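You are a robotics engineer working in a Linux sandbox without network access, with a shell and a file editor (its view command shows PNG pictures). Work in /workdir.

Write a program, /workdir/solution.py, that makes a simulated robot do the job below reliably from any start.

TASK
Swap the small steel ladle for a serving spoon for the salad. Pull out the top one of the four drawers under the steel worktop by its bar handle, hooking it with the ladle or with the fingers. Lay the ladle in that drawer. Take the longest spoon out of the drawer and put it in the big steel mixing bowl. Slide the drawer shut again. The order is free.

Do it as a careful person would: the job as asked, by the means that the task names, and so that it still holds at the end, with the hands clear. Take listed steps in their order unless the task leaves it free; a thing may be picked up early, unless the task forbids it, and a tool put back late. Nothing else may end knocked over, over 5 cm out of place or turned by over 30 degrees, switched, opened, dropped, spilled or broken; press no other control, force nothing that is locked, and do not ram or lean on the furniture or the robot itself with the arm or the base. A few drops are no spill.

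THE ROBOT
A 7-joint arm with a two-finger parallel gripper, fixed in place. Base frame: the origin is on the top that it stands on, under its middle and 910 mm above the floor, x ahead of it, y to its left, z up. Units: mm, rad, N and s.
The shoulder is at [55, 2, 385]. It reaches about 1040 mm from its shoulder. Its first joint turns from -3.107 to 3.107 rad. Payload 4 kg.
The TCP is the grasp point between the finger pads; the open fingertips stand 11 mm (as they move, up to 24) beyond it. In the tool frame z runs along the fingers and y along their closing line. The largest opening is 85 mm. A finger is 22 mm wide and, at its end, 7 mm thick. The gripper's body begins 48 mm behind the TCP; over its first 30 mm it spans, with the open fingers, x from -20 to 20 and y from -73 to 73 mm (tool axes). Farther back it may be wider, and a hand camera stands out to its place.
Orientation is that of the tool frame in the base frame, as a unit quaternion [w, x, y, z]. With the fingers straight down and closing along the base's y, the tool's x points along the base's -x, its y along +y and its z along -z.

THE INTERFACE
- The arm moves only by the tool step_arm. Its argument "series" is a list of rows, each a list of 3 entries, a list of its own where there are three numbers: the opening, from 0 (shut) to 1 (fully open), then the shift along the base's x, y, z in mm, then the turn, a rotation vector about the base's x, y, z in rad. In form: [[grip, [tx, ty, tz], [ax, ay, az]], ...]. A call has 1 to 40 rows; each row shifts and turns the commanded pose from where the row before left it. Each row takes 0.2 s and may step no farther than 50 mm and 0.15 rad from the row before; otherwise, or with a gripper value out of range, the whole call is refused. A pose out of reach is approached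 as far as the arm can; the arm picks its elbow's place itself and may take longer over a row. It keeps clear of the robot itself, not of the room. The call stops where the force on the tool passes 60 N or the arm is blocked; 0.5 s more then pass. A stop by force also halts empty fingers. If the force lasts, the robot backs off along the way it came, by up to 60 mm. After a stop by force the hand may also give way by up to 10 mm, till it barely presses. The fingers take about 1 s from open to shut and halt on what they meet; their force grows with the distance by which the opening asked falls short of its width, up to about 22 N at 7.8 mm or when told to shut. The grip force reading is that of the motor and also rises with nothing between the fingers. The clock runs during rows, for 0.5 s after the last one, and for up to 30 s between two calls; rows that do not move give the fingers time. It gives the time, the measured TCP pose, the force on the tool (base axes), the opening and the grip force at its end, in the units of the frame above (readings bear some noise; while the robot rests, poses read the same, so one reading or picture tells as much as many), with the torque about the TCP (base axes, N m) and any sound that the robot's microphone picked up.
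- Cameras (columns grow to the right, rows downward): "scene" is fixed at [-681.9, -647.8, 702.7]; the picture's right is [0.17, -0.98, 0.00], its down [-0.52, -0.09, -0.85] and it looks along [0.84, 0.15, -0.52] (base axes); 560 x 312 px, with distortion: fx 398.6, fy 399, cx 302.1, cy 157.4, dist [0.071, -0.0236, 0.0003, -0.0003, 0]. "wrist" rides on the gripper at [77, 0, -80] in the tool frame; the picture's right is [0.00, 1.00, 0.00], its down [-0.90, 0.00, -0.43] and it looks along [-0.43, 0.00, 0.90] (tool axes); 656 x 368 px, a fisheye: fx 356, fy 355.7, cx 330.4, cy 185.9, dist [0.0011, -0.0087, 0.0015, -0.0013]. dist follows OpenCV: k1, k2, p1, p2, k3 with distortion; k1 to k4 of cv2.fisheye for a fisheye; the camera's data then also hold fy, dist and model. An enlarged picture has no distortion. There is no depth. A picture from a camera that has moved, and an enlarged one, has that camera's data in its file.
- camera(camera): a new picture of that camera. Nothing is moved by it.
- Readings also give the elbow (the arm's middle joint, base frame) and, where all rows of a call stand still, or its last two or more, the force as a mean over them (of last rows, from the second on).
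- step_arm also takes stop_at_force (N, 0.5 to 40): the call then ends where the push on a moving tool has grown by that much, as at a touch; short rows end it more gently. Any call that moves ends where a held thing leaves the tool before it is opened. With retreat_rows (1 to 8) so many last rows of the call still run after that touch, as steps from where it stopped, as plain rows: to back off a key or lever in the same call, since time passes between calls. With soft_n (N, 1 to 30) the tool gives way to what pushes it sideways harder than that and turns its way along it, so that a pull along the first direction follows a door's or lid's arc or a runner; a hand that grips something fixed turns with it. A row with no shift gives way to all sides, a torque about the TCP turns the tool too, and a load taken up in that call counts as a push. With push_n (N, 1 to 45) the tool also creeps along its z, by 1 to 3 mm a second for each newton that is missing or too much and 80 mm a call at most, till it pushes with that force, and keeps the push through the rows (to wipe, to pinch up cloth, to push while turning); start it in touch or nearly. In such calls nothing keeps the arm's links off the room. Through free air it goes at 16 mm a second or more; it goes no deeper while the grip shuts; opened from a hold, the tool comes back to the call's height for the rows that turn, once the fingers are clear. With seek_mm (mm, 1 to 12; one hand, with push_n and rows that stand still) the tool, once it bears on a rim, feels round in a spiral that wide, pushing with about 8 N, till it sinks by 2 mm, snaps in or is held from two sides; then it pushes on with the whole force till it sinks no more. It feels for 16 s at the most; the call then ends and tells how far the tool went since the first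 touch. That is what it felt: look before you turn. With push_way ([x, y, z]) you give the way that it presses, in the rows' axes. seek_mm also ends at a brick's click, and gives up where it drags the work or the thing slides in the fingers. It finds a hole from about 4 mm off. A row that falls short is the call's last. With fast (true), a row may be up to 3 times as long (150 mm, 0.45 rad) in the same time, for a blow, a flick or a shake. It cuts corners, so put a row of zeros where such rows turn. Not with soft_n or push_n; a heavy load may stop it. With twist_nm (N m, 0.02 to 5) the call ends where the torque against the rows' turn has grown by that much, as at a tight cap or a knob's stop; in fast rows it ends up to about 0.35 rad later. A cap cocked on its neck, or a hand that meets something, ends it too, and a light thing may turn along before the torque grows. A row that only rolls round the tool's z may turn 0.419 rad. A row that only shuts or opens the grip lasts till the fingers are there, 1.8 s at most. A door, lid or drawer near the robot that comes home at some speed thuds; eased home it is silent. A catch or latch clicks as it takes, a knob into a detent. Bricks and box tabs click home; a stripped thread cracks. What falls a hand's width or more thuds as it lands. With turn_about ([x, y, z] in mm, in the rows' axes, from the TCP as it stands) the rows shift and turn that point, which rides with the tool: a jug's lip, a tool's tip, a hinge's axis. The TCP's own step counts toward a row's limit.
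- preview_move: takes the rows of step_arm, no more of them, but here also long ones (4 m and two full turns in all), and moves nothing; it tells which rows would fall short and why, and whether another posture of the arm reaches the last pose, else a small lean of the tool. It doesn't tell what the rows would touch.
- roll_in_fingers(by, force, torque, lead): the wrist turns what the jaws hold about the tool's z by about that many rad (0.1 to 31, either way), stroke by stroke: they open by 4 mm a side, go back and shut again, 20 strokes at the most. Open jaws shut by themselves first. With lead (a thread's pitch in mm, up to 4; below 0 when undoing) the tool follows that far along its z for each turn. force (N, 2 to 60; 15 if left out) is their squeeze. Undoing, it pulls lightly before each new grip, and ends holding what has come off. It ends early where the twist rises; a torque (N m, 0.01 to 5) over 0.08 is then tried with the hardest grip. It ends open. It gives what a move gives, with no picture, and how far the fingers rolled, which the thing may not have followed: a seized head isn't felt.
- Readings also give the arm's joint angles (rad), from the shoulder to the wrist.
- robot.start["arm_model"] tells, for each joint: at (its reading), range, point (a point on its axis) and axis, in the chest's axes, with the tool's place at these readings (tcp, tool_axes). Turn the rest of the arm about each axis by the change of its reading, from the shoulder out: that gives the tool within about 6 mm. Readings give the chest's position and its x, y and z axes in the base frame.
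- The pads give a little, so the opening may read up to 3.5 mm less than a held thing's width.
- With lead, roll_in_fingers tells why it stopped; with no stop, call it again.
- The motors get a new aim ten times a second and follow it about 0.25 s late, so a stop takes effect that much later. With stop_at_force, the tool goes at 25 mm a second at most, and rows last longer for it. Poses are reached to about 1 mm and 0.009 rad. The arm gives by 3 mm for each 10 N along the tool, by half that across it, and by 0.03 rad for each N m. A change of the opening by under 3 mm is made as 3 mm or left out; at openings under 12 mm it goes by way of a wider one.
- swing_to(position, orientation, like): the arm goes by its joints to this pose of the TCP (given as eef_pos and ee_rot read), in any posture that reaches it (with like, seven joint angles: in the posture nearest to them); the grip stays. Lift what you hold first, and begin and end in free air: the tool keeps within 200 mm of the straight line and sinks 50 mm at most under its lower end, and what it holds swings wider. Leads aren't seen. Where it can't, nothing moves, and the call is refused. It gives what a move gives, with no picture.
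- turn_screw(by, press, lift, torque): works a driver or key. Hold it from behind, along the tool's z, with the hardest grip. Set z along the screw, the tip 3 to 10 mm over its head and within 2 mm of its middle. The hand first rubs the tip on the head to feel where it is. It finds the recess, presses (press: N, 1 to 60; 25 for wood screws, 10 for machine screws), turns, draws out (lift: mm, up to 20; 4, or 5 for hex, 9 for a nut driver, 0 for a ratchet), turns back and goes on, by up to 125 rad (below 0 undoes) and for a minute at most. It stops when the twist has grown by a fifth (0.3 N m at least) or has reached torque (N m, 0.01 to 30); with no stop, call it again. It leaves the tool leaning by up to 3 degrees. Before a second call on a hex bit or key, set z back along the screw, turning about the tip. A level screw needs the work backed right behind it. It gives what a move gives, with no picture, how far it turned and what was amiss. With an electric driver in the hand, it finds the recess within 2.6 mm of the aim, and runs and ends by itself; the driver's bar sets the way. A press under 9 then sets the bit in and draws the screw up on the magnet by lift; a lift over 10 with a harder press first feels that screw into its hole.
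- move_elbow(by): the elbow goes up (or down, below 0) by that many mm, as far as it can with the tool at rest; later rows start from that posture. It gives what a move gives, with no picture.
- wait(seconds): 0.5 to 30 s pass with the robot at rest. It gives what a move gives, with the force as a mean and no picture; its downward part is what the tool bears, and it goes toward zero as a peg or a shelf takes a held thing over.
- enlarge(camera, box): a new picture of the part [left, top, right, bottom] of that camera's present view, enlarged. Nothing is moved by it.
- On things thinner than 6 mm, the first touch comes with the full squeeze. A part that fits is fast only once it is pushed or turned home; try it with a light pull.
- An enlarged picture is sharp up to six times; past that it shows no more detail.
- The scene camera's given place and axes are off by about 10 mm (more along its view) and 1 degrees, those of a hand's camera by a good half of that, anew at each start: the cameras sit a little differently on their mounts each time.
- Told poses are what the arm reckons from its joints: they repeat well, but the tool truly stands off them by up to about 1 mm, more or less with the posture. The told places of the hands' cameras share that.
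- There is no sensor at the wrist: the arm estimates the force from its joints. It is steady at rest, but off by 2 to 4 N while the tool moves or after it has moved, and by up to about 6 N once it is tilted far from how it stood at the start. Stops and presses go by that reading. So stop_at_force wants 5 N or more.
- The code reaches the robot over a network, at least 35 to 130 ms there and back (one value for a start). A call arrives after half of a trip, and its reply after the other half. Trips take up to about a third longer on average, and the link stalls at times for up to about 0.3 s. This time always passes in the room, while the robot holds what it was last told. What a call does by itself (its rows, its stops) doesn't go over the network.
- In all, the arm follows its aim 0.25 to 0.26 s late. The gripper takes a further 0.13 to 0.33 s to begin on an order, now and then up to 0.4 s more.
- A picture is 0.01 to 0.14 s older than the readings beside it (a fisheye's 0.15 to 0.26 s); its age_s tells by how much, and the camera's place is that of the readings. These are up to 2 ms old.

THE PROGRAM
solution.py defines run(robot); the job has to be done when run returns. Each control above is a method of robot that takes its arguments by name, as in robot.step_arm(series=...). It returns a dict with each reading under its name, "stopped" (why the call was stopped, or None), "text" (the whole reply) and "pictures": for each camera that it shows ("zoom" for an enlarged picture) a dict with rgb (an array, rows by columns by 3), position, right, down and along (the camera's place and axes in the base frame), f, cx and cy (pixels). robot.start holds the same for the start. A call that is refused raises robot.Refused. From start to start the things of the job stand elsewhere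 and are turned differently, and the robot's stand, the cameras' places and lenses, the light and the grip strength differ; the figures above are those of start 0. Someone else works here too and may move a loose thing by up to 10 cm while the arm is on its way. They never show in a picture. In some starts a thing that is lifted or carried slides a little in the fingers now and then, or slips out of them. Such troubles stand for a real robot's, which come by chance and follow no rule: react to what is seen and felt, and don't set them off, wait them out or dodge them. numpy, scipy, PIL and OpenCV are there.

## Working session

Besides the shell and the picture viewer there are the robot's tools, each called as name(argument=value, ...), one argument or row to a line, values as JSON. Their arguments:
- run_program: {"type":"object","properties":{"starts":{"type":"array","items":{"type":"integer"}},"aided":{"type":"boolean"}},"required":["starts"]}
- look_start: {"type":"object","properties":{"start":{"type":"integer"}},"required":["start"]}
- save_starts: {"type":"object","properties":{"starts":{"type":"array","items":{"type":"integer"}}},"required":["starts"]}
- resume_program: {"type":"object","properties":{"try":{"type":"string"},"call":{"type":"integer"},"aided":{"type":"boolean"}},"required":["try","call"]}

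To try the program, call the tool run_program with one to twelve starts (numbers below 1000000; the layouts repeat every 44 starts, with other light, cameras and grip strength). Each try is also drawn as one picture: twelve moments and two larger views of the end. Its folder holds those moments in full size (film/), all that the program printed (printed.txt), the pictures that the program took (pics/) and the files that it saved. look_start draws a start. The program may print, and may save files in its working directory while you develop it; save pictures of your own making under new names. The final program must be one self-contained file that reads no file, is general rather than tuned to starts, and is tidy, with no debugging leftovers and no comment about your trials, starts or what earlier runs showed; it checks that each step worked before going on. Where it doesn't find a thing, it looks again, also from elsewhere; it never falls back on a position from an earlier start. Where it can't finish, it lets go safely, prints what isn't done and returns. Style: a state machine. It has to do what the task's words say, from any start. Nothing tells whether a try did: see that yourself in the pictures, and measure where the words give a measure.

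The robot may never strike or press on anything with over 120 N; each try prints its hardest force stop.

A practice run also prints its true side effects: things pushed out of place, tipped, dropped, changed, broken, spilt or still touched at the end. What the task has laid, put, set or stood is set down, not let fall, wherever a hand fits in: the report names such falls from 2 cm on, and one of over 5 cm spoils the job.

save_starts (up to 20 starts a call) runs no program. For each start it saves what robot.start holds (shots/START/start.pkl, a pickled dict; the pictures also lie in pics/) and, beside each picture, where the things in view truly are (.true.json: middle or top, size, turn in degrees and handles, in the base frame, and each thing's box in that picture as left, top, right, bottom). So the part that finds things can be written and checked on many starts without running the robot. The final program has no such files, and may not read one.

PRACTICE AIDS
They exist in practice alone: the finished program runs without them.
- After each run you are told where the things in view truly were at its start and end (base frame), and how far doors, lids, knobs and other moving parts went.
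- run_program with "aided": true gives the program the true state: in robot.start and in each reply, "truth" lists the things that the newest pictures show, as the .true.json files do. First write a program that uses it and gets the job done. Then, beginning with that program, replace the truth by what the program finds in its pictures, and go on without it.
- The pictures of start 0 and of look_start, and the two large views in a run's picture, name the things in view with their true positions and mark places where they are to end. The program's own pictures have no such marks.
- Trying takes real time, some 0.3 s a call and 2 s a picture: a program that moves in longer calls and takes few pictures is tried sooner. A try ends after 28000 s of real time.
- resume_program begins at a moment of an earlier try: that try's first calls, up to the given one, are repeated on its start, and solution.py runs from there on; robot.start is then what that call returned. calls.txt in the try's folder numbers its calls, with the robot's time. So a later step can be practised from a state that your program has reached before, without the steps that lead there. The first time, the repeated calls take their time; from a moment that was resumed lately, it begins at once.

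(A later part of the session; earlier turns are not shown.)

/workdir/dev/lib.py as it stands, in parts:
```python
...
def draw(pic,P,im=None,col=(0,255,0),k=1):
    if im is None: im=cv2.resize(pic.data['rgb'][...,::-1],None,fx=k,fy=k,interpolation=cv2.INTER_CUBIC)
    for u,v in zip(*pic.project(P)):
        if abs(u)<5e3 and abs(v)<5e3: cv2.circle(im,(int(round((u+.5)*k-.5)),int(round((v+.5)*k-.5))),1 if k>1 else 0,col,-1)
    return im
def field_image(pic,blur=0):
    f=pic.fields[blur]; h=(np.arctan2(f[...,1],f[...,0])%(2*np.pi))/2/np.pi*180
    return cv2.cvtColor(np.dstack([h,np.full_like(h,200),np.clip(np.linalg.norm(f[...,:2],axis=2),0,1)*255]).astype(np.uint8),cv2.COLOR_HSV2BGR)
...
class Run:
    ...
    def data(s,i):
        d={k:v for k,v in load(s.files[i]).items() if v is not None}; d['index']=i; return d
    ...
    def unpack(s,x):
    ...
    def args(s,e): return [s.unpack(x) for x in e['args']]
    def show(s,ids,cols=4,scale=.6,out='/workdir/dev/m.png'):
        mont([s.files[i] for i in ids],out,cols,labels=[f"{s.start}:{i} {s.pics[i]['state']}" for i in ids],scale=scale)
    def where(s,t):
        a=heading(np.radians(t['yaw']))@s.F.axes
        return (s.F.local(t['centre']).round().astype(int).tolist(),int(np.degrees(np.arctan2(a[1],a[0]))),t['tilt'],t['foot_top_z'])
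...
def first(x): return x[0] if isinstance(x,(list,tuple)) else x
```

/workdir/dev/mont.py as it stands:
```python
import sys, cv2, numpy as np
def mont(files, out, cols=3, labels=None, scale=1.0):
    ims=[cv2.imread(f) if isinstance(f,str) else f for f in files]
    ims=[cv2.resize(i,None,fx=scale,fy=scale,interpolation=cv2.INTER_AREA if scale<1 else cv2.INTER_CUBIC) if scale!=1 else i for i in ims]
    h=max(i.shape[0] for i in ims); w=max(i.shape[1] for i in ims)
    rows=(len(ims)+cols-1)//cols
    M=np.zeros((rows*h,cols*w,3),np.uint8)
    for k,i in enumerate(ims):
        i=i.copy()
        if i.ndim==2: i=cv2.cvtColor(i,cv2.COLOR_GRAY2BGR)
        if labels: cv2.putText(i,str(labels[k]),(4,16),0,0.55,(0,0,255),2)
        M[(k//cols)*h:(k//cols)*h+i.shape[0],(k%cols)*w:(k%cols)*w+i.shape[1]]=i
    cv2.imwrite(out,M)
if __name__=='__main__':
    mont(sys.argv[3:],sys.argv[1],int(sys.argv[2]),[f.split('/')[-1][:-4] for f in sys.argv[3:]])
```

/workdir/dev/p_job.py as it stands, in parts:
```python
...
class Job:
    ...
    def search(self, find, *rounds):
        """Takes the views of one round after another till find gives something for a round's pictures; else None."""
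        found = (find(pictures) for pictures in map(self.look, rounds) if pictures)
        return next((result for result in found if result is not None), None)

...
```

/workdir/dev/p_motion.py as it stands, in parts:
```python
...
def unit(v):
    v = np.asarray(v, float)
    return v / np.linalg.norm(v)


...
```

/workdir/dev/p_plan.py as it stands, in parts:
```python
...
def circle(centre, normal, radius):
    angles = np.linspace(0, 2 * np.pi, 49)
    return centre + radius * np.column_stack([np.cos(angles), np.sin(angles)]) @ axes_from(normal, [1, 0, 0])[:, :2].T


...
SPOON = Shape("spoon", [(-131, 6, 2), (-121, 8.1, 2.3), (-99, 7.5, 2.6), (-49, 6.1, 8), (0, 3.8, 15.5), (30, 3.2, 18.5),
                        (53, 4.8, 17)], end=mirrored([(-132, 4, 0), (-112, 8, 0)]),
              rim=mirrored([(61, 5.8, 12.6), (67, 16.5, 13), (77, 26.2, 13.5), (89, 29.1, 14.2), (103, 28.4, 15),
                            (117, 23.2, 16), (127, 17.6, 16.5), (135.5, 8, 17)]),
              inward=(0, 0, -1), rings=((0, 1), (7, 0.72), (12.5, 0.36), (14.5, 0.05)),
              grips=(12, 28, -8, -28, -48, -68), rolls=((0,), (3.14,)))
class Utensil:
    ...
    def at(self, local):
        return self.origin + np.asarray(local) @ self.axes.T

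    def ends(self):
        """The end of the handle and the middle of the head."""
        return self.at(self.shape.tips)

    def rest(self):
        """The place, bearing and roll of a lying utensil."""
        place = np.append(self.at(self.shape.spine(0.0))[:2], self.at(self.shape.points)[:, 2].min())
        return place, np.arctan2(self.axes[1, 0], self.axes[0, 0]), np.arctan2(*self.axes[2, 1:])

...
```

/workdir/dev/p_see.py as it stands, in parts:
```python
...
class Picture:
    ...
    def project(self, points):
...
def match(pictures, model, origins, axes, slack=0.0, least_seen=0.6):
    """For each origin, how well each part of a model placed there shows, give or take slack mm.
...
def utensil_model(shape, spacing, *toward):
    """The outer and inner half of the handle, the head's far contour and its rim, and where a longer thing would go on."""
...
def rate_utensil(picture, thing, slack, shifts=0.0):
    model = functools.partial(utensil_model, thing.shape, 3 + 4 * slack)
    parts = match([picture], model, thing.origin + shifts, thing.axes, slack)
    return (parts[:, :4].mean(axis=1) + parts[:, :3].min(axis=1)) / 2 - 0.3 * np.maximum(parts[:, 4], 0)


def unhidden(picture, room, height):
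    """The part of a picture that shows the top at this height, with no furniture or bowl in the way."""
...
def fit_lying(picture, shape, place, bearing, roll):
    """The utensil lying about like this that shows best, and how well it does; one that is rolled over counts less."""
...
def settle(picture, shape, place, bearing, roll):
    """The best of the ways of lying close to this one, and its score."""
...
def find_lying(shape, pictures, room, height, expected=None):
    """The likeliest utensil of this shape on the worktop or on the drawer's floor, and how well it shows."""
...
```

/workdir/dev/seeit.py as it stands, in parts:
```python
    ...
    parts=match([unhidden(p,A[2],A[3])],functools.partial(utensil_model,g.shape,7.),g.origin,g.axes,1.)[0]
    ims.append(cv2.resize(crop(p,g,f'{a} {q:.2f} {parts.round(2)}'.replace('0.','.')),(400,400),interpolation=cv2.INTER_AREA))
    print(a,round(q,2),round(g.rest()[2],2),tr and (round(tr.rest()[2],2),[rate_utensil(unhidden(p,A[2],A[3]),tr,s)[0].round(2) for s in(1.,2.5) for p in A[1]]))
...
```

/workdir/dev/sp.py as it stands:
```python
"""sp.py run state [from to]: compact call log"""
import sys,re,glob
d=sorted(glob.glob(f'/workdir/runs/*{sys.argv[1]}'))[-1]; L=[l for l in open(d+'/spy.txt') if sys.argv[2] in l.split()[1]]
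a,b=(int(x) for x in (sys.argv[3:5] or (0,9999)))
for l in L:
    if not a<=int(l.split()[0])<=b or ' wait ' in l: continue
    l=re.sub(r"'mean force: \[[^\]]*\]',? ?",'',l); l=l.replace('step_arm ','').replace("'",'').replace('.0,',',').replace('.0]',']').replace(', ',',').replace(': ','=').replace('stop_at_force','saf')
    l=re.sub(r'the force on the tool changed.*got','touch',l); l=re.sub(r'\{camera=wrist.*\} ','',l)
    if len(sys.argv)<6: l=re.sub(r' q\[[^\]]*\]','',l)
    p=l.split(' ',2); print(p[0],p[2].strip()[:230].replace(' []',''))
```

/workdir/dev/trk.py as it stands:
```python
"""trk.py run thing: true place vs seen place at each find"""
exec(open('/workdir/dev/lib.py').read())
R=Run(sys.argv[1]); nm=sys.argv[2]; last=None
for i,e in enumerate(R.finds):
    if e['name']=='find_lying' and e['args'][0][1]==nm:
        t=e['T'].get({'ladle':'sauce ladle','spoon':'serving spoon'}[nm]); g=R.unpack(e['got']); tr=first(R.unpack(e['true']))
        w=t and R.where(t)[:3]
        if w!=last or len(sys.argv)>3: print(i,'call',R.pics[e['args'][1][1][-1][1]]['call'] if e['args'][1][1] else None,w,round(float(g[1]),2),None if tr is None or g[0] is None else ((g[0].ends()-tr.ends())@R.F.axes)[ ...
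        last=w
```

```bash
cd /workdir; export OMP_NUM_THREADS=1; python3 dev/sp.py 025_start172 _ladle 0 175 q | grep -v enlarge | cut -c1-260 | tail -62 | head -48; python3 dev/trk.py 025_start172 ladle; cat > dev/mv.py <<'E'
"""mv.py run name: when a thing truly moved"""
exec(open('/workdir/dev/lib.py').read())
R=Run(sys.argv[1]); last=None
for i,p in enumerate(R.pics):
    t=next((t for n,t in p['T'].items() if sys.argv[2] in n),None); w=t and R.where(t)[:3]
    if w!=last: print('pic',i,'call',p['call'],p['state'],w)
    last=w
E
python3 dev/mv.py 025_start172 bowl
```

```text
106 swing_to {position=[553.81,-345.06,209.88],orientation=[-0.13,0.58,0.8,0.09],like=[-0.69,1.1,0,0.7,-0.17,1.61,2.6]} -> t231.3 [553.4,-344.4,209.9] F[0.1,-0.2,1.1] o85.3 q[-0.7,1.1,-0.01,0.7,-0.16,1.62,2.6]
109 swing_to {position=[720.16,-328.36,209.88],orientation=[-0.05,0.94,0.31,0.15],like=[-0.58,1.17,0,0.54,-0.31,1.33,1.28]} -> t237.3 [720.6,-328.2,209.7] F[-0.4,0,1.3] o85.3 q[-0.58,1.18,0.04,0.53,-0.34,1.34,1.3]
112 swing_to {position=[817.07,-5.79,259.88],orientation=[-0.06,0.92,0.35,0.15],like=[-0.1,1.1,0,0.53,-0.24,1.3,0.87]} -> t242.0 [816.5,-6.6,259.1] F[0.7,-1,0] o85.3 q[-0.1,1.09,0,0.55,-0.25,1.28,0.88]
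115 swing_to {position=[814.56,39.66,152.7],orientation=[0.1,0.74,0.65,0.09],like=[0.08,1.13,0,0.82,0.07,0.92,1.33]} -> t248.9 [815.1,39.7,153.1] F[-0.4,0,0.3] o85.3 q[0.07,1.13,-0,0.82,0.07,0.92,1.33]
116 {n=1,d=[0,0,0],g=0.42} -> t250.8 [814.6,39.5,153.3] F[-0.6,0.2,0.1] o36.4 q[0.07,1.13,-0,0.82,0.07,0.92,1.33]
117 {n=5,d=[19,-2,-68],g=0.42} -> t252.4 [833.8,37.2,84.9] F[0,-1.1,0.2] o36.4 q[0.07,1.27,-0,0.71,0.08,0.88,1.33]
118 {saf=8,n=14,d=[16,-2,-57],g=0.42} -> t255.8 [849.3,34.1,28.9] F[0,-0.3,1.2] o36.4 q[0.06,1.42,-0,0.55,0.08,0.9,1.34]
119 {n=1,d=[0,0,0],g=0.0} -> t257.2 [849.5,34.2,29.2] F[0.4,-0.5,1.8] o14.3 q[0.06,1.42,-0,0.55,0.08,0.9,1.34]
120 {n=7,d=[1,1,34],g=0.0} -> t259.2 [849.9,35.2,62.6] F[0.2,-1.2,-0.7] o14.3 q[0.06,1.38,-0.01,0.53,0.08,0.97,1.34]
121 {n=5,d=[0,-0,47],g=0.0} -> t260.8 [850.4,34.8,109.7] F[-0.9,-0.8,-1.1] o14.3 q[0.06,1.3,-0.01,0.56,0.08,1,1.35]
122 {n=5,d=[0,0,90],g=0.0} -> t262.7 [850.4,34.6,200.1] F[-1,-0.6,-1.3] o14.3 q[0.06,1.21,-0.02,0.47,0.08,1.18,1.36]
123 swing_to {position=[636.12,-172.76,200],orientation=[0,0,0.99,0.14],like=[-0.42,0.96,0,1.04,-0.27,1.27,-2.63]} REFUSED it found no way there; nothing moved
124 {n=16,d=[-214,-207,-0],g=0.0} -> t266.9 [635.8,-172.7,200] F[0,1.1,0.9] o14.0 q[-0.82,1.25,-1.24,1.01,0.85,1.45,3.06]
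125 {n=5,d=[48,-14,-70],g=0.0} -> t269.1 [682.5,-185.7,132.1] F[0.3,2,0.4] o14.0 q[-0.68,1.65,-1.97,0.76,1.64,1.77,3.06]
126 {n=11,d=[2,-1,-218],g=0.0} -> t270.1 [681.6,-187.3,106.9] F[-0.6,0.5,1.6] o14.0 q[-0.71,1.66,-1.87,0.78,1.57,1.7,3.06] [out of reach,approached as far as the arm can=row 2 (row 2=joint 7 at its end (1 is at the shoulder); short by
127 {n=10,d=[2,0,-193],g=0.0} -> t271.1 [681.3,-187.9,90] F[-0.7,-0.8,-0.1] o14.0 q[-0.7,1.72,-1.97,0.78,1.68,1.72,3.06] [out of reach,approached as far as the arm can=row 1 (row 1=joint 7 at its end (1 is at the shoulder); short by 7
128 {n=6,d=[-48,14,110],g=0.0} -> t273.1 [632.8,-173.7,199.9] F[-0.1,-0.5,0.1] o14.0 q[-0.82,1.55,-1.91,1.03,1.45,1.8,2.86]
129 swing_to {position=[652.46,-50.48,105.6],orientation=[-0.14,0.25,0.95,0.08],like=[-0.52,1.44,-1.27,0.84,0.99,1.6,2.36]} -> t275.8 [654.4,-51.8,112] F[-1.3,-2.3,9.8] o3.9 q[-0.5,1.43,-1.22,0.82,0.94,1.56,2.38]
130 swing_to {position=[717.3,-13.25,91.83],orientation=[-0.08,0.54,0.84,0.01],like=[-0.23,1.33,-0.64,0.65,0.52,1.39,1.86]} -> t278.2 [717.4,-14,92.6] F[-0.8,0.1,0.2] o3.9 q[-0.23,1.34,-0.63,0.65,0.52,1.38,1.86]
131 swing_to {position=[850.08,34.94,200],orientation=[0.1,0.74,0.65,0.09],like=[0.07,1.21,0,0.46,0.06,1.19,1.36]} -> t280.7 [850.3,34.5,200.1] F[0,-0.4,-1] o3.9 q[0.05,1.22,-0.03,0.45,0.08,1.2,1.36]
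132 {n=5,d=[-0,0,-90],g=0.0} -> t282.3 [849.9,35.5,110.4] F[0.2,0.5,-0.8] o3.9 q[0.06,1.3,-0.02,0.57,0.09,1,1.33]
133 {n=6,d=[0,-1,-48],g=0.0} -> t284.1 [851.2,35.8,64.5] F[0.3,0.8,2.9] o3.9 q[0.06,1.36,-0.02,0.56,0.1,0.94,1.32]
134 {n=3,d=[-1,-1,-2],g=0.0} -> t285.3 [850.2,33.4,62.6] F[0.3,-0.3,2.9] o3.9 q[0.06,1.37,-0.03,0.56,0.1,0.94,1.34]
135 {saf=8,n=9,d=[-0,2,-35],g=0.0} -> t287.5 [850.8,35.3,38] F[-1.1,-0.7,3] o3.9 q[0.06,1.41,-0.02,0.55,0.1,0.91,1.33] ["stopped in row 8=touch"]
136 {n=1,d=[0,0,0],g=0.42} -> t288.9 [850.8,35.3,38] F[0.1,-0.2,0.8] o35.9 q[0.06,1.41,-0.02,0.55,0.1,0.91,1.33]
137 {n=7,d=[-31,4,106],g=0.42} -> t290.9 [820.3,39.8,143] F[1,-0.7,0.1] o35.9 q[0.06,1.15,-0.03,0.79,0.11,0.92,1.31]
138 {n=1,d=[0,0,0],g=1.0} -> t292.5 [820.3,39.7,142.9] F[1.1,-0.7,0.1] o85.3 q[0.06,1.15,-0.03,0.79,0.11,0.92,1.31]
139 swing_to {position=[686.71,-195.46,173.49],orientation=[0.02,0.87,0.47,0.1],like=[-0.37,0.92,-0.02,1.19,-0.15,0.87,1.44]} -> t295.3 [687,-194.5,172.7] F[-0.4,-0.4,0] o85.3 q[-0.38,0.93,-0.04,1.18,-0.13,0.87,1.44]
140 swing_to {position=[496.18,-321.81,209.88],orientation=[-0.04,0.96,0.24,0.15],like=[-0.81,0.69,0,1.58,-0.42,0.82,1.58]} -> t297.2 [496.1,-321.2,210.3] F[0.4,-0.6,-0.2] o85.3 q[-0.83,0.69,-0.03,1.58,-0.4,0.82,1.57]
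143 swing_to {position=[622.95,-346.44,213.43],orientation=[-0.05,0.95,0.28,0.16],like=[-0.71,0.93,-0.01,1.06,-0.35,1.08,1.42]} -> t301.6 [623.2,-346.8,213.4] F[-1.6,0.3,-0.2] o85.3 q[-0.71,0.94,-0.02,1.06,-0.35,1.08,1.42]
144 swing_to {position=[720.16,-328.36,209.88],orientation=[-0.05,0.94,0.31,0.15],like=[-0.58,1.17,0,0.54,-0.31,1.33,1.28]} -> t303.7 [720.1,-328.6,209.8] F[0.6,-0.3,0.7] o85.3 q[-0.58,1.17,0,0.54,-0.31,1.33,1.29]
147 swing_to {position=[816.86,-6.53,259.88],orientation=[-0.06,0.92,0.35,0.15],like=[-0.1,1.1,0,0.54,-0.24,1.3,0.87]} -> t308.6 [816.9,-6.8,259.8] F[-0.5,0.1,0.4] o85.3 q[-0.1,1.1,0.02,0.53,-0.25,1.3,0.87]
150 swing_to {position=[809.81,35.48,152.7],orientation=[0.1,0.69,0.71,0.1],like=[0.05,1.11,0,0.87,0.01,0.89,1.53]} -> t316.3 [809.4,35.6,152.5] F[-1,0.3,1] o85.3 q[0.04,1.1,-0.01,0.87,0.03,0.88,1.53]
151 {n=1,d=[0,0,0],g=0.42} -> t317.9 [809.5,35.5,152.8] F[-0.9,0.2,1] o36.4 q[0.04,1.1,-0.01,0.87,0.03,0.88,1.53]
152 {n=5,d=[20,0,-67],g=0.42} -> t319.5 [829,35.3,84.7] F[0.6,-0.4,1] o36.4 q[0.04,1.25,-0.01,0.75,0.03,0.86,1.52]
153 {saf=8,n=14,d=[16,1,-56],g=0.42} -> t322.9 [846.1,36.7,28.6] F[-0.3,-0.7,0.3] o36.4 q[0.04,1.4,-0.02,0.59,0.03,0.87,1.53]
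154 {n=1,d=[0,0,0],g=0.0} -> t324.5 [847.5,36.6,31.5] F[-0.7,-0.9,3.1] o3.6 q[0.04,1.4,-0.02,0.59,0.03,0.87,1.53]
155 {n=6,d=[-2,-0,31],g=0.0} -> t326.3 [843.8,36.7,59.7] F[-0.5,-0.6,-1] o3.6 q[0.04,1.35,-0.02,0.62,0.04,0.9,1.53]
156 {n=5,d=[2,-1,50],g=0.0} -> t328.0 [846.1,36,110.3] F[0.2,1.3,-1.2] o0.0 q[0.04,1.28,-0.02,0.6,0.04,0.98,1.53] [stopped in row 5=the held thing left the tool; the commanded pose is now the measured one]
157 {n=6,d=[-25,-0,87],g=0.0} -> t329.8 [821.7,35.8,197.2] F[-0.4,0.9,-0.5] o0.0 q[0.04,1.1,-0.03,0.74,0.05,1.03,1.52]
158 {n=1,d=[0,0,0],g=1.0} -> t332.1 [821.7,35.7,196.7] F[-0.4,0.8,-0.6] o84.8 q[0.04,1.1,-0.03,0.74,0.05,1.03,1.52]
159 swing_to {position=[690.04,-195.5,199.72],orientation=[0.02,0.85,0.51,0.11],like=[-0.38,0.9,-0.02,1.16,-0.19,0.92,1.55]} -> t334.1 [689.9,-195.8,200] F[-0.2,-0.2,-0.6] o84.8 q[-0.4,0.9,-0.04,1.16,-0.16,0.93,1.53]
160 swing_to {position=[496.18,-321.81,209.88],orientation=[-0.04,0.96,0.24,0.15],like=[-0.81,0.69,0,1.58,-0.42,0.82,1.58]} -> t336.1 [495.7,-321.9,209.9] F[1,0.5,0.3] o84.8 q[-0.83,0.7,-0.04,1.58,-0.39,0.82,1.56]
163 swing_to {position=[622.55,-347.52,213.48],orientation=[-0.05,0.95,0.28,0.16],like=[-0.71,0.93,-0.02,1.06,-0.35,1.08,1.42]} -> t339.8 [622.8,-347.6,212.8] F[-1.1,-0.6,-0.2] o84.8 q[-0.71,0.94,-0.02,1.06,-0.34,1.07,1.43]
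164 swing_to {position=[720.16,-328.36,209.88],orientation=[-0.05,0.94,0.31,0.15],like=[-0.58,1.17,0,0.54,-0.31,1.33,1.28]} -> t341.9 [720.1,-328.1,209.2] F[-1.4,-0.3,1.2] o84.8 q[-0.58,1.18,0,0.53,-0.3,1.33,1.28]
167 swing_to {position=[824.87,-4.53,259.88],orientation=[-0.06,0.92,0.35,0.15],like=[-0.1,1.14,0,0.45,-0.24,1.34,0.86]} -> t346.8 [824.7,-5.4,259.6] F[-0.9,0.6,0.2] o84.8 q[-0.1,1.14,0.01,0.45,-0.25,1.34,0.87]
170 swing_to {position=[789.32,39.72,155.54],orientation=[-0.03,0.77,-0.64,0.02],like=[0.05,1.25,0,0.49,-0.01,1.33,-1.44]} -> t366.0 [790,39.7,155.3] F[-0.8,0.2,-0.2] o84.8 q[0.05,1.25,0.03,0.48,-0.04,1.34,-1.43]
171 {n=1,d=[0,0,0],g=0.42} -> t367.8 [789.9,39.6,155.8] F[-1,0,-0.4] o35.6 q[0.05,1.25,0.03,0.48,-0.04,1.34,-1.43]
4 call 31 ([203, 138, 30], -97, 0) 0.74 [[0.0, 0.0], [-2.0, 0.0]]
21 call 149 ([212, 139, 27], -90, 40) 0.78 [[-2.0, 0.0], [1.0, 1.0]]
23 call 169 ([136, 140, 19], -78, 89) 0.62 [[1.0, 2.0], [-4.0, 1.0]]
24 call 185 ([63, -69, -126], -6, 51) 0.59 [[-4.0, 2.0], [-4.0, -2.0]]
pic 0 call 3 survey ([-130, 158, 63], 0, 0)
pic 22 call 142 take_ladle ([-147, 160, 63], 34, 0)
```

View /workdir/runs/025_start172/film.png

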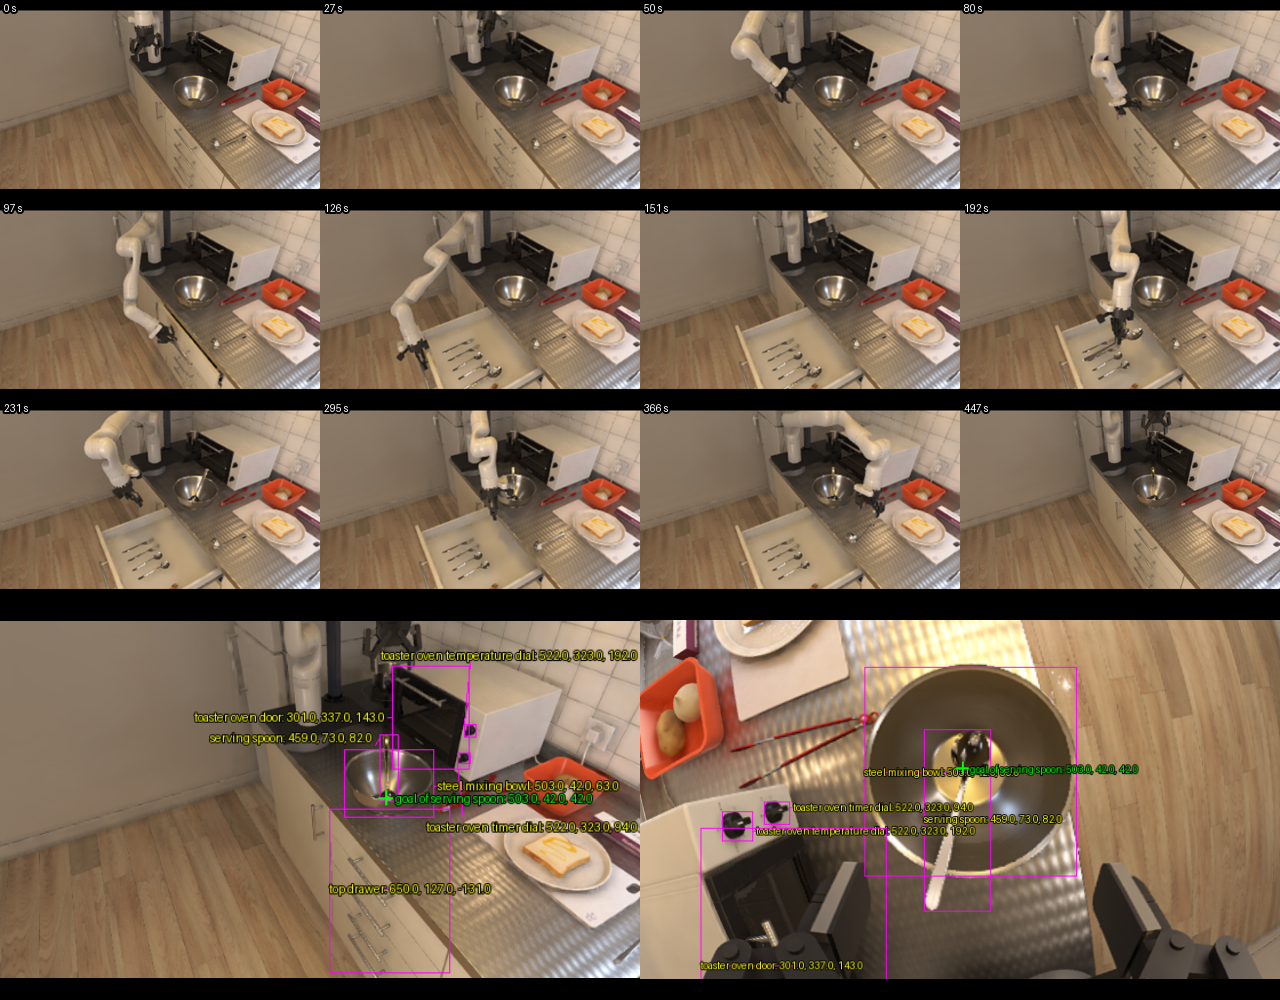

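```bash
cd /workdir; export OMP_NUM_THREADS=1; grep -h -B1 REFUSED runs/02[345]_*/spy.txt | cut -c1-330; python3 - <<'E'
import re,glob,numpy as np
big=[];odd=[]
for f in sorted(glob.glob('/workdir/runs/02[45]_*/spy.txt')):
    last=None
    for l in open(f):
        m=re.search(r' q(\[[^\]]*\])',l)
        if not m: continue
        q=np.array(eval(m[1]))
        if 'swing_to' in l and last is not None and abs(q[6]-last[6])>2.5: big.append((f[14:26],l.split()[0],round(abs(q[6]-last[6]),1)))
        if abs(q[2])>.5: odd.append((f[18:26],l.split()[0],l.split()[1],q[2]))
        last=q
print(len(big),big[:14]); print(len(odd)); import collections; print(collections.Counter((a,c) for a,b,c,d in odd))
E
python3 dev/trk.py 025_start181 spoon all | head -4; python3 dev/trk.py 025_start177 spoon all;  python3 dev/trk.py 025_start132 spoon all; python3 dev/trk.py 025_start141 ladle all
```

```text
69 take_spoon enlarge {'camera': 'wrist', 'box': [144, 0, 512, 368]} pic 11
70 take_spoon swing_to {'position': [228.02, -169.69, 378.17], 'orientation': [0.0, -0.47, 0.88, -0.03], 'like': [-0.76, -0.17, 0.0, 2.11, 0.02, 1.15, -1.41]} REFUSED it found no way there; nothing moved
--
1 survey swing_to {'position': [190.77, -195.23, 392.02], 'orientation': [0.05, 0.9, -0.43, 0.06], 'like': [-0.89, -0.28, 0.03, 2.14, 0.05, 1.12, 0.0]} REFUSED it found no way there; nothing moved
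--
25 find_things swing_to {'position': [284.56, -425.36, 371.65], 'orientation': [-0.04, 0.84, -0.54, 0.09], 'like': [-1.19, 0.37, 0.01, 1.53, -0.19, 1.15, 0.12]} -> t53.0 [284.7, -424.9, 371.8] F[1.2, -1.4, -2.1] o85.3 q[-1.19, 0.37, 0.01, 1.54, -0.19, 1.15, 0.12] []
26 find_things swing_to {'position': [258.79, -251.28, 399.88], 'orientation': [0.07, 0.89, -0.43, 0.14], 'like': [-0.9, -0.17, 0.0, 2.08, 0.0, 0.91, 0.0]} REFUSED it found no way there; nothing moved
--
66 take_spoon swing_to {'position': [307.54, -379.15, 425.74], 'orientation': [-0.1, -0.63, 0.77, -0.07], 'like': [-0.85, 0.23, 0.0, 1.56, 0.21, 1.21, -0.97]} -> t137.3 [307.8, -379.1, 426.1] F[0.3, 0.2, -1.5] o85.3 q[-0.85, 0.23, 0.01, 1.55, 0.21, 1.22, -0.96] []
67 take_spoon swing_to {'position': [209.97, -180.9, 425.38], 'orientation': [-0.12, -0.65, 0.74, -0.1], 'like': [-0.48, -0.3, 0.0, 2.08, 0.31, 1.26, -1.31]} REFUSED it found no way there; nothing moved
--
198 withdraw swing_to {'position': [319.07, -346.57, 332.02], 'orientation': [-0.03, -0.65, 0.76, -0.05], 'like': [-0.89, 0.3, -0.0, 1.76, 0.07, 0.99, -0.87]} -> t449.2 [319.0, -345.8, 332.5] F[-0.8, -0.1, 0.1] o85.3 q[-0.9, 0.3, -0.01, 1.76, 0.07, 0.99, -0.87] []
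199 withdraw swing_to {'position': [210.47, -181.68, 425.86], 'orientation': [-0.12, -0.65, 0.74, -0.1], 'like': [-0.49, -0.29, 0.0, 2.08, 0.31, 1.26, -1.31]} REFUSED it found no way there; nothing moved
--
1 survey swing_to {'position': [180.16, -201.67, 392.03], 'orientation': [0.05, 0.89, -0.45, 0.06], 'like': [-0.94, -0.28, 0.03, 2.14, 0.05, 1.12, 0.01]} REFUSED it found no way there; nothing moved
--
25 find_things swing_to {'position': [286.92, -424.49, 371.83], 'orientation': [-0.04, 0.84, -0.54, 0.09], 'like': [-1.18, 0.37, 0.01, 1.53, -0.19, 1.16, 0.12]} -> t55.5 [287.4, -424.4, 371.6] F[0.7, 0.4, 0.7] o85.1 q[-1.18, 0.37, 0.01, 1.53, -0.2, 1.15, 0.13] []
26 find_things swing_to {'position': [260.14, -249.91, 399.88], 'orientation': [0.07, 0.89, -0.43, 0.14], 'like': [-0.9, -0.17, 0.0, 2.08, -0.0, 0.91, -0.0]} REFUSED it found no way there; nothing moved
--
65 take_spoon swing_to {'position': [341.14, -386.92, 440.88], 'orientation': [0.06, 0.86, -0.49, 0.13], 'like': [-0.94, 0.2, 0.01, 1.56, 0.0, 1.09, -0.1]} -> t140.0 [340.9, -386.5, 441.2] F[0.1, 0.4, 0.8] o84.7 q[-0.95, 0.19, -0.0, 1.57, 0.0, 1.09, -0.09] []
66 take_spoon swing_to {'position': [270.53, -145.91, 425.2], 'orientation': [0.05, 0.94, -0.29, 0.15], 'like': [-0.61, -0.36, 0.0, 2.12, 0.0, 1.07, 0.0]} REFUSED it found no way there; nothing moved
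--
69 take_spoon enlarge {'camera': 'wrist', 'box': [144, 0, 512, 368]} pic 11
70 take_spoon swing_to {'position': [258.04, -156.39, 397.65], 'orientation': [0.0, 0.87, -0.48, 0.14], 'like': [-0.51, -0.33, 0.14, 2.18, 0.02, 1.01, -0.36]} REFUSED it found no way there; nothing moved
71 take_spoon step_arm {'n': 6, 'd': [-12.0, -10.0, -27.0], 'g': 1.0} -> t149.4 [258.2, -156.5, 397.4] F[0.5, 0.5, 0.8] o84.7 q[-0.23, -0.36, 0.33, 2.18, 0.12, 1.02, -0.49] ['mean force: [-0.12, 0.3, 0.78]']
72 take_spoon swing_to {'position': [250.29, -177.43, 372.63], 'orientation': [-0.04, 0.75, -0.65, 0.13], 'like': [-0.91, -0.26, 0.0, 2.22, -0.17, 0.94, -0.44]} REFUSED it found no way there; nothing moved
--
156 withdraw swing_to {'position': [296.1, -399.14, 331.17], 'orientation': [-0.06, 0.97, -0.17, 0.19], 'like': [-1.3, 0.38, -0.0, 1.71, -0.46, 1.03, 1.18]} -> t323.0 [296.4, -398.7, 331.4] F[2.3, 0.1, 0.9] o84.7 q[-1.3, 0.38, -0.01, 1.71, -0.46, 1.03, 1.18] []
157 withdraw swing_to {'position': [263.96, -178.53, 425.49], 'orientation': [-0.01, 0.99, 0.05, 0.16], 'like': [-1.05, -0.21, 0.0, 2.03, -0.31, 1.21, 1.23]} REFUSED it found no way there; nothing moved
--
1 survey swing_to {'position': [210.93, -180.04, 392.16], 'orientation': [0.05, 0.92, -0.38, 0.06], 'like': [-0.78, -0.28, 0.03, 2.14, 0.05, 1.12, 0.01]} REFUSED it found no way there; nothing moved
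--
64 take_spoon swing_to {'position': [279.04, -427.87, 436.59], 'orientation': [0.07, 0.82, -0.56, 0.12], 'like': [-1.09, 0.2, 0.01, 1.57, 0.0, 1.08, -0.1]} -> t138.3 [278.9, -427.4, 436.7] F[-0.8, -0.9, 0.2] o85.2 q[-1.13, 0.2, -0.04, 1.57, 0.02, 1.08, -0.1] []
65 take_spoon swing_to {'position': [235.48, -196.28, 425.62], 'orientation': [0.06, 0.9, -0.4, 0.14], 'like': [-0.84, -0.34, 0.0, 2.11, -0.0, 1.06, 0.0]} REFUSED it found no way there; nothing moved
--
68 take_spoon enlarge {'camera': 'wrist', 'box': [144, 0, 512, 368]} pic 11
69 take_spoon swing_to {'position': [224.86, -208.28, 402.58], 'orientation': [0.03, 0.81, -0.57, 0.12], 'like': [-0.66, -0.28, 0.2, 2.12, 0.05, 1.04, -0.4]} REFUSED it found no way there; nothing moved
--
153 withdraw swing_to {'position': [303.99, -388.01, 342.91], 'orientation': [0.0, 0.78, -0.62, 0.11], 'like': [-1.06, 0.28, 0.02, 1.77, -0.11, 0.89, -0.2]} -> t323.1 [304.0, -388.0, 343.6] F[-0.5, -0.9, 0.3] o85.2 q[-1.04, 0.28, 0.04, 1.77, -0.12, 0.89, -0.2] []
154 withdraw swing_to {'position': [237.93, -196.61, 425.54], 'orientation': [0.06, 0.9, -0.4, 0.14], 'like': [-0.84, -0.34, 0.0, 2.11, -0.0, 1.06, 0.0]} REFUSED it found no way there; nothing moved
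--
24 find_things swing_to {'position': [482.03, -40.74, 379.81], 'orientation': [-0.06, 0.87, 0.49, 0.01], 'like': [-0.18, 0.34, 0.0, 1.54, -0.12, 1.32, 1.24]} -> t53.0 [481.8, -40.8, 379.8] F[-2.8, 0.1, -0.9] o85.3 q[-0.19, 0.34, -0.0, 1.54, -0.12, 1.32, 1.24] []
25 find_things swing_to {'position': [319.6, -76.4, 399.88], 'orientation': [-0.04, 0.95, 0.26, 0.15], 'like': [-0.61, -0.19, 0.0, 2.1, -0.32, 1.12, 1.26]} REFUSED it found no way there; nothing moved
--
122 lay_ladle step_arm {'n': 5, 'd': [0.0, 0.0, 90.0], 'g': 0.0} -> t262.7 [850.4, 34.6, 200.1] F[-1.0, -0.6, -1.3] o14.3 q[0.06, 1.21, -0.02, 0.47, 0.08, 1.18, 1.36] ['mean force: [-0.51, -0.31, -0.43]']
123 lay_ladle swing_to {'position': [636.12, -172.76, 200.0], 'orientation': [0.0, 0.0, 0.99, 0.14], 'like': [-0.42, 0.96, 0.0, 1.04, -0.27, 1.27, -2.63]} REFUSED it found no way there; nothing moved
--
124 lay_ladle step_arm {'n': 5, 'd': [0.0, 0.0, 90.0], 'g': 0.0} -> t265.4 [596.0, 641.7, 201.0] F[-0.5, 0.2, 0.1] o3.6 q[0.85, 1.27, 0.02, 0.37, -0.1, 1.1, 1.26] ['mean force: [-0.44, -0.31, -0.04]']
125 lay_ladle swing_to {'position': [596.75, 422.78, 179.74], 'orientation': [-0.07, 1.0, -0.06, -0.03], 'like': [0.6, 1.09, 0.01, 0.78, -0.16, 1.24, -0.67]} REFUSED it found no way there; nothing moved
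--
23 find_things swing_to {'position': [481.85, -42.53, 380.21], 'orientation': [-0.06, 0.87, 0.48, 0.02], 'like': [-0.18, 0.34, 0.01, 1.54, -0.13, 1.32, 1.24]} -> t50.0 [481.8, -42.4, 380.8] F[1.6, 0.2, 0.0] o85.3 q[-0.19, 0.34, 0.0, 1.54, -0.13, 1.32, 1.24] []
24 find_things swing_to {'position': [318.66, -76.88, 399.88], 'orientation': [-0.04, 0.95, 0.26, 0.15], 'like': [-0.62, -0.19, 0.0, 2.1, -0.32, 1.12, 1.27]} REFUSED it found no way there; nothing moved
3 [('025_start171', '119', np.float64(3.0)), ('025_start173', '134', np.float64(4.9)), ('025_start174', '85', np.float64(2.6))]
65
Counter({('start172', 'lay_ladle'): 7, ('start133', 'shut_drawer'): 5, ('start137', 'shut_drawer'): 5, ('start161', 'shut_drawer'): 5, ('start172', 'shut_drawer'): 5, ('start181', 'shut_drawer'): 5, ('start153', 'shut_drawer'): 4, ('start173', 'shut_drawer'): 4, ('start177', 'shut_drawer'): 4, ('start161', 'lay_ladle'): 3, ('start155', 'shut_drawer'): 3, ('start132', 'shut_drawer'): 2, ('start152', 'shut_drawer'): 2, ('start155', 'withdraw'): 2, ('start171', 'survey'): 2, ('start173', 'survey'): 2, ('start137', 'survey'): 1, ('start155', 'survey'): 1, ('start171', 'shut_drawer'): 1, ('start174', 'survey'): 1, ('start174', 'shut_drawer'): 1})
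12 call 73 ([-13, 45, -138], 18, 17) 0.6 [[-5.0, -2.0], [-5.0, -2.0]]
13 call 76 ([-13, 45, -138], 18, 17) 0.76 [[0.0, 6.0], [-3.0, 15.0]]
18 call 94 ([-13, 45, -138], 18, 17) 0.61 [[-6.0, -0.0], [-5.0, -3.0]]
19 call 97 ([-13, 45, -138], 18, 17) 0.76 [[-0.0, 6.0], [-3.0, 15.0]]
14 call 90 ([-33, 30, -139], -170, 14) 0.43 [[-3.0, 7.0], [-0.0, -8.0]]
15 call 93 ([-33, 30, -139], -170, 14) 0.66 [[3.0, 4.0], [2.0, 10.0]]
20 call 110 ([-33, 30, -139], -170, 14) 0.43 [[-2.0, 0.0], [-2.0, 0.0]]
21 call 113 ([-33, 30, -139], -170, 14) 0.65 [[1.0, 2.0], [1.0, -0.0]]
22 call 124 ([-34, 10, -139], -163, 14) 0.61 [[1.0, 0.0], [-3.0, 12.0]]
23 call 135 ([-28, -37, -139], 172, 14) 0.61 [[-4.0, -0.0], [-3.0, 9.0]]
24 call 138 ([-28, -37, -139], 172, 14) 0.65 [[-0.0, 2.0], [0.0, 5.0]]
25 call 150 ([-37, -78, -139], 154, 14) 0.68 [[3.0, 5.0], [-0.0, -2.0]]
26 call 153 ([-37, -78, -139], 154, 14) 0.64 [[3.0, 2.0], [2.0, -0.0]]
12 call 81 ([-100, -298, -139], 172, 0) 0.67 [[2.0, 2.0], [1.0, 1.0]]
13 call 84 ([-100, -298, -139], 172, 0) 0.48 [[-1.0, 5.0], [-1.0, 2.0]]
14 call 88 ([-100, -298, -139], 172, 0) 0.28 [[-162.0, 36.0], [29.0, 231.0]]
15 call 94 ([-100, -298, -139], 172, 0) 0.43 [[-127.0, 456.0], [328.0, 456.0]]
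16 call 97 ([-100, -298, -139], 172, 0) 0.44 [[259.0, 461.0], [257.0, 411.0]]
17 call 100 ([-100, -298, -139], 172, 0) 0.5 [[-39.0, 476.0], [414.0, 403.0]]
18 call 110 ([-100, -298, -139], 172, 0) 0.32 None
19 call 117 ([-100, -298, -139], 172, 0) 0.37 None
20 call 121 ([-100, -298, -139], 172, 0) 0.19 None
25 call 136 ([-100, -298, -139], 172, 0) 0.69 [[2.0, 1.0], [2.0, 1.0]]
26 call 139 ([-100, -298, -139], 172, 0) 0.54 [[1.0, 5.0], [1.0, 1.0]]
27 call 143 ([-100, -298, -139], 172, 0) 0.28 [[-48.0, 28.0], [175.0, 226.0]]
28 call 149 ([-100, -298, -139], 172, 0) 0.43 [[-40.0, 485.0], [411.0, 404.0]]
29 call 152 ([-100, -298, -139], 172, 0) 0.44 [[267.0, 465.0], [266.0, 412.0]]
30 call 155 ([-100, -298, -139], 172, 0) 0.45 [[217.0, 468.0], [216.0, 409.0]]
31 call 165 ([-100, -298, -139], 172, 0) 0.31 None
32 call 172 ([-100, -298, -139], 172, 0) 0.36 None
33 call 176 ([-100, -298, -139], 172, 0) 0.2 None
4 call 33 ([255, 123, 30], -30, 0) 0.69 [[1.0, -0.0], [0.0, -1.0]]
19 call 121 ([255, 123, 30], -30, 0) 0.73 [[1.0, -1.0], [1.0, -2.0]]
21 call 140 ([196, 128, 27], -35, 40) 0.6 [[-3.0, -4.0], [-1.0, -1.0]]
22 call 143 ([196, 128, 27], -35, 40) 0.79 [[0.0, -1.0], [1.0, -1.0]]
23 call 161 ([-157, -154, -129], -78, 94) 0.52 [[-4.0, 0.0], [4.0, 2.0]]
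24 call 167 ([-157, -154, -129], -78, 94) 0.5 [[-1.0, 1.0], [4.0, 2.0]]
25 call 170 ([-157, -154, -129], -78, 94) 0.53 [[-5.0, -0.0], [4.0, 2.0]]
26 call 173 ([-157, -154, -129], -78, 94) 0.51 [[-1.0, 1.0], [1.0, 1.0]]
27 call 176 ([-157, -154, -129], -78, 94) 0.54 [[-5.0, -0.0], [4.0, 2.0]]
28 call 182 ([-157, -154, -129], -78, 94) 0.37 [[155.0, 53.0], [79.0, 55.0]]
```

```bash
cd /workdir; export OMP_NUM_THREADS=1; cat > dev/seeit2.py <<'E'
"""seeit2.py run:idx ... : whole picture (masked part dimmed) with the fit"""
exec(open('/workdir/dev/lib.py').read())
ims=[]
for a in sys.argv[1:]:
    r,i=a.split(':'); R=Run('start'+r if '_' not in r else r); e=R.finds[int(i)]; R.mount=e['mount']; A=R.args(e); g,q=find_lying(*A); tr=first(R.unpack(e['true'])) if 'true' in e else None
    p=max(A[1],key=lambda p:rate_utensil(unhidden(p,A[2],A[3]),g,1.)[0]); m=unhidden(p,A[2],A[3])
    parts=match([m],functools.partial(utensil_model,g.shape,7.),g.origin,g.axes,1.)[0]
    im=p.data['rgb'][...,::-1].copy(); im[m.fields[0][...,2]<.5]//=2
    o=utensil_model(g.shape,4,*np.round(unit(p.eye-g.origin)@g.axes,1)); im=draw(p,g.at(o.points),im,k=1); 
    for u,v in zip(*p.project(g.at(o.points))): cv2.circle(im,(int(u),int(v)),1,(0,255,0),-1)
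    im=cv2.resize(im,(520,520),interpolation=cv2.INTER_AREA); cv2.putText(im,f'{a} {q:.2f} {parts.round(2)}'.replace('0.','.'),(5,20),0,.55,(0,0,255),2); ims.append(im)
    print(a,round(q,2),round(g.rest()[2],2),(unit(p.eye-g.origin)@R.F.axes).round(2),tr and (round(tr.rest()[2],2),((g.ends()-tr.ends())@R.F.axes).round().tolist()))
while len(ims)%3: ims.append(ims[0]*0)
cv2.imwrite('/workdir/dev/m.png',np.vstack([np.hstack(ims[i:i+3]) for i in range(0,len(ims),3)]))
E
timeout 500 python3 dev/seeit2.py 132:13 132:17 181:13 177:14 141:24 141:28
```

```text
132:13 0.48 3.09 [ 0.06 -0.01  1.  ] (np.float64(0.0), [[-1.0, 5.0, -2.0], [-1.0, 2.0, -3.0]])
132:17 0.5 -0.26 [-0.03 -0.82  0.58] (np.float64(0.0), [[-39.0, 476.0, 2.0], [414.0, 403.0, 0.0]])
181:13 0.76 -3.1 [-0.06 -0.75  0.66] (np.float64(0.3), [[0.0, 6.0, -4.0], [-3.0, 15.0, -4.0]])
177:14 0.43 0.16 [-0.14 -0.42  0.9 ] (np.float64(0.24), [[-3.0, 7.0, -1.0], [-0.0, -8.0, -0.0]])
141:24 0.5 -1.75 [0.18 0.03 0.98] (np.float64(-1.64), [[-1.0, 1.0, -0.0], [4.0, 2.0, -0.0]])
141:28 0.37 2.96 [-0.3  -0.48  0.82] (np.float64(-1.64), [[155.0, 53.0, -8.0], [79.0, 55.0, -3.0]])
```

View /workdir/dev/m.png

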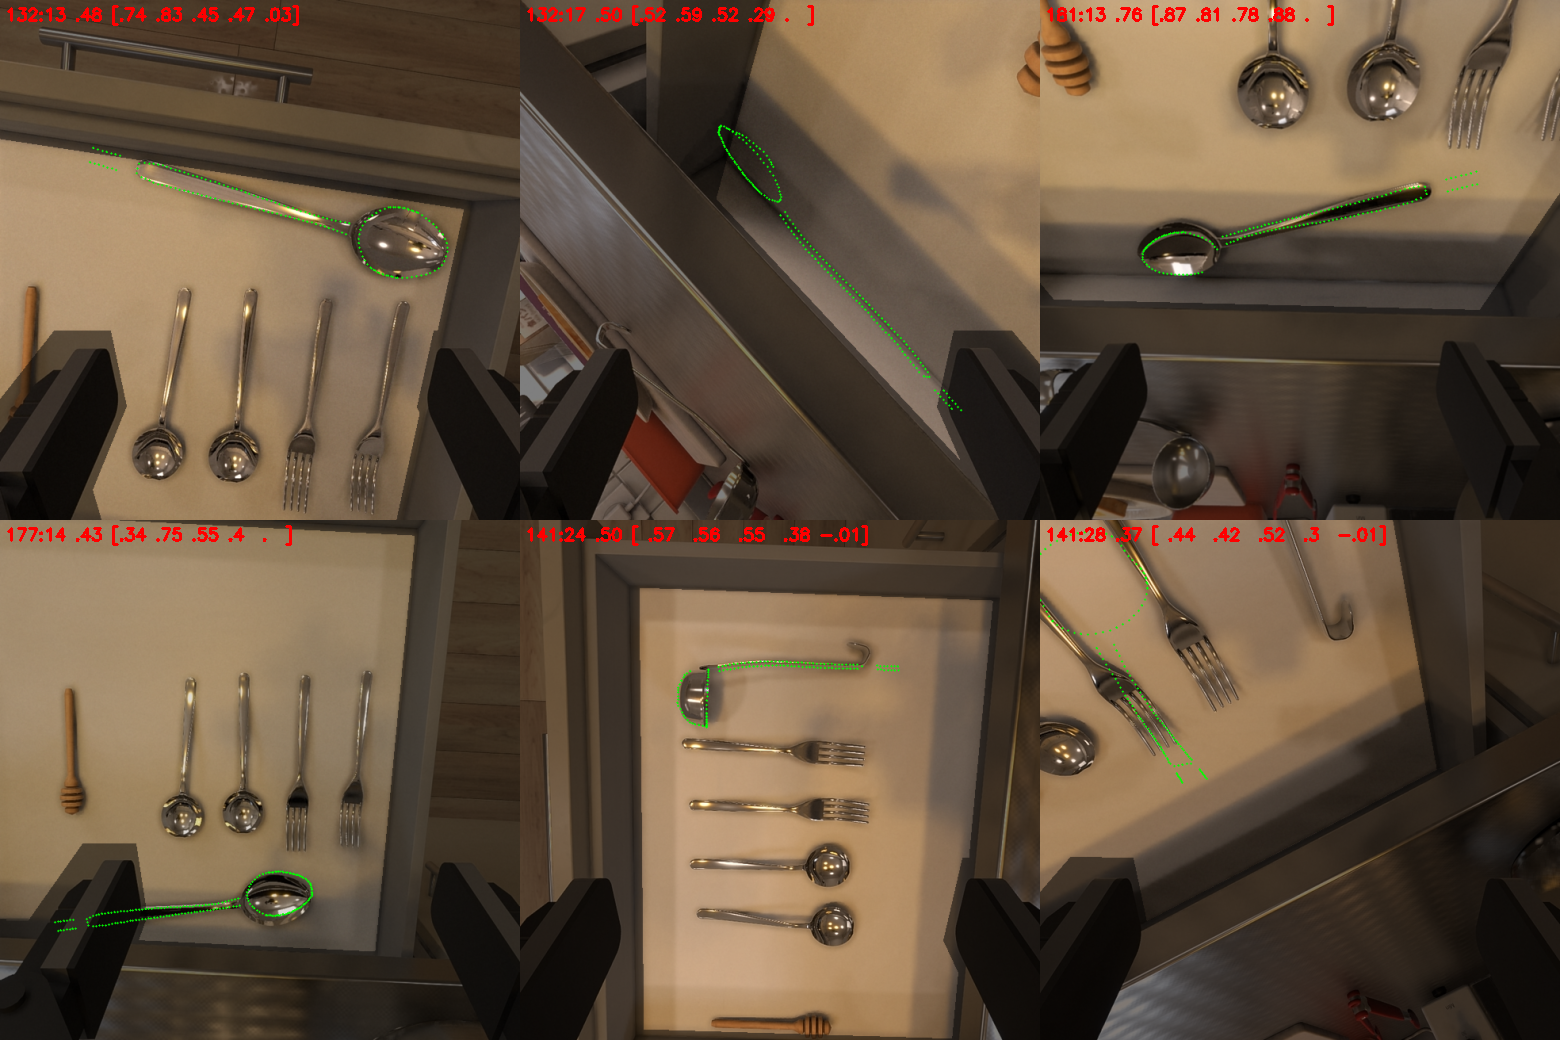

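```bash
cd /workdir; export OMP_NUM_THREADS=1; cat > /tmp/g.py <<'E'
exec(open('/workdir/dev/lib.py').read())
ims=[]
def hcrop(p,th,lab,over=True,field=False,at=None):
    u,v=p.project(at.ends()[1:]); k=1.9; o=utensil_model(th.shape,3,*np.round(unit(p.eye-th.origin)@th.axes,1))
    im=cv2.resize(field_image(p),None,fx=k,fy=k) if field else None
    im=draw(p,th.at(o.points) if over else np.zeros((0,3)),im,k=k); im=cv2.copyMakeBorder(im,300,300,300,300,0); x,y=int(u[0]*k)+300,int(v[0]*k)+300
    im=im[y-150:y+150,x-180:x+180].copy(); cv2.putText(im,lab,(5,20),0,.5,(0,0,255),2); return im
for r,i in(('025_start132',13),('025_start181',13),('025_start177',15)):
    R=Run(r); e=R.finds[i]; R.mount=e['mount']; A=R.args(e); tr=first(R.unpack(e['true'])); p=A[1][0]; q=unhidden(p,A[2],A[3]); print(p.data['rgb'].shape,p.data['f'])
    pl,b,ro=tr.rest(); row=[]
    for nm,g in(('settle',fit_lying(q,SPOON,*settle(q,SPOON,pl,b,0)[0])[0]),('from true',fit_lying(q,SPOON,pl,b,ro)[0]),('true',tr)):
        parts=match([q],functools.partial(utensil_model,SPOON,7.),g.origin,g.axes,1.)[0]
        print(r,nm,rate_utensil(q,g,1.).round(2),parts.round(2),round(g.rest()[2],2),((g.ends()-tr.ends())@R.F.axes).round().tolist())
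        row.append(hcrop(p,g,f'{r} {nm}',at=tr))
    ims.append(np.hstack([hcrop(p,g,'',False,True,tr)]+row))
cv2.imwrite('/workdir/dev/m.png',np.vstack(ims))
E
timeout 550 python3 /tmp/g.py
```

```text
(656, 656, 3) 513.9
025_start132 settle [0.54] [0.73 0.81 0.47 0.47 0.02] -0.08 [[1.0, 5.0, 1.0], [0.0, 2.0, -0.0]]
025_start132 from true [0.54] [0.73 0.81 0.47 0.47 0.02] -0.07 [[1.0, 5.0, 1.0], [0.0, 2.0, -0.0]]
025_start132 true [0.29] [0.25 0.49 0.27 0.42 0.03] 0.0 [[0.0, 0.0, 0.0], [0.0, 0.0, 0.0]]
(656, 656, 3) 513.9
025_start181 settle [0.66] [ 0.66  0.66  0.66  0.61 -0.01] 0.09 [[-1.0, -5.0, -2.0], [-6.0, 8.0, -1.0]]
025_start181 from true [0.8] [ 0.79  0.96  0.78  0.74 -0.  ] 0.27 [[-0.0, -2.0, -0.0], [-2.0, 3.0, -0.0]]
025_start181 true [0.53] [ 0.76  0.75  0.44  0.48 -0.01] 0.3 [[0.0, 0.0, 0.0], [0.0, 0.0, 0.0]]
(656, 656, 3) 513.9
025_start177 settle [0.69] [0.8  0.87 0.66 0.61 0.03] -0.26 [[1.0, 2.0, 0.0], [1.0, -0.0, 0.0]]
025_start177 from true [0.62] [0.63 0.63 0.64 0.63 0.05] 0.03 [[4.0, 2.0, -2.0], [3.0, 6.0, -0.0]]
025_start177 true [0.46] [0.7  0.71 0.4  0.41 0.04] 0.24 [[0.0, 0.0, 0.0], [0.0, 0.0, 0.0]]
```

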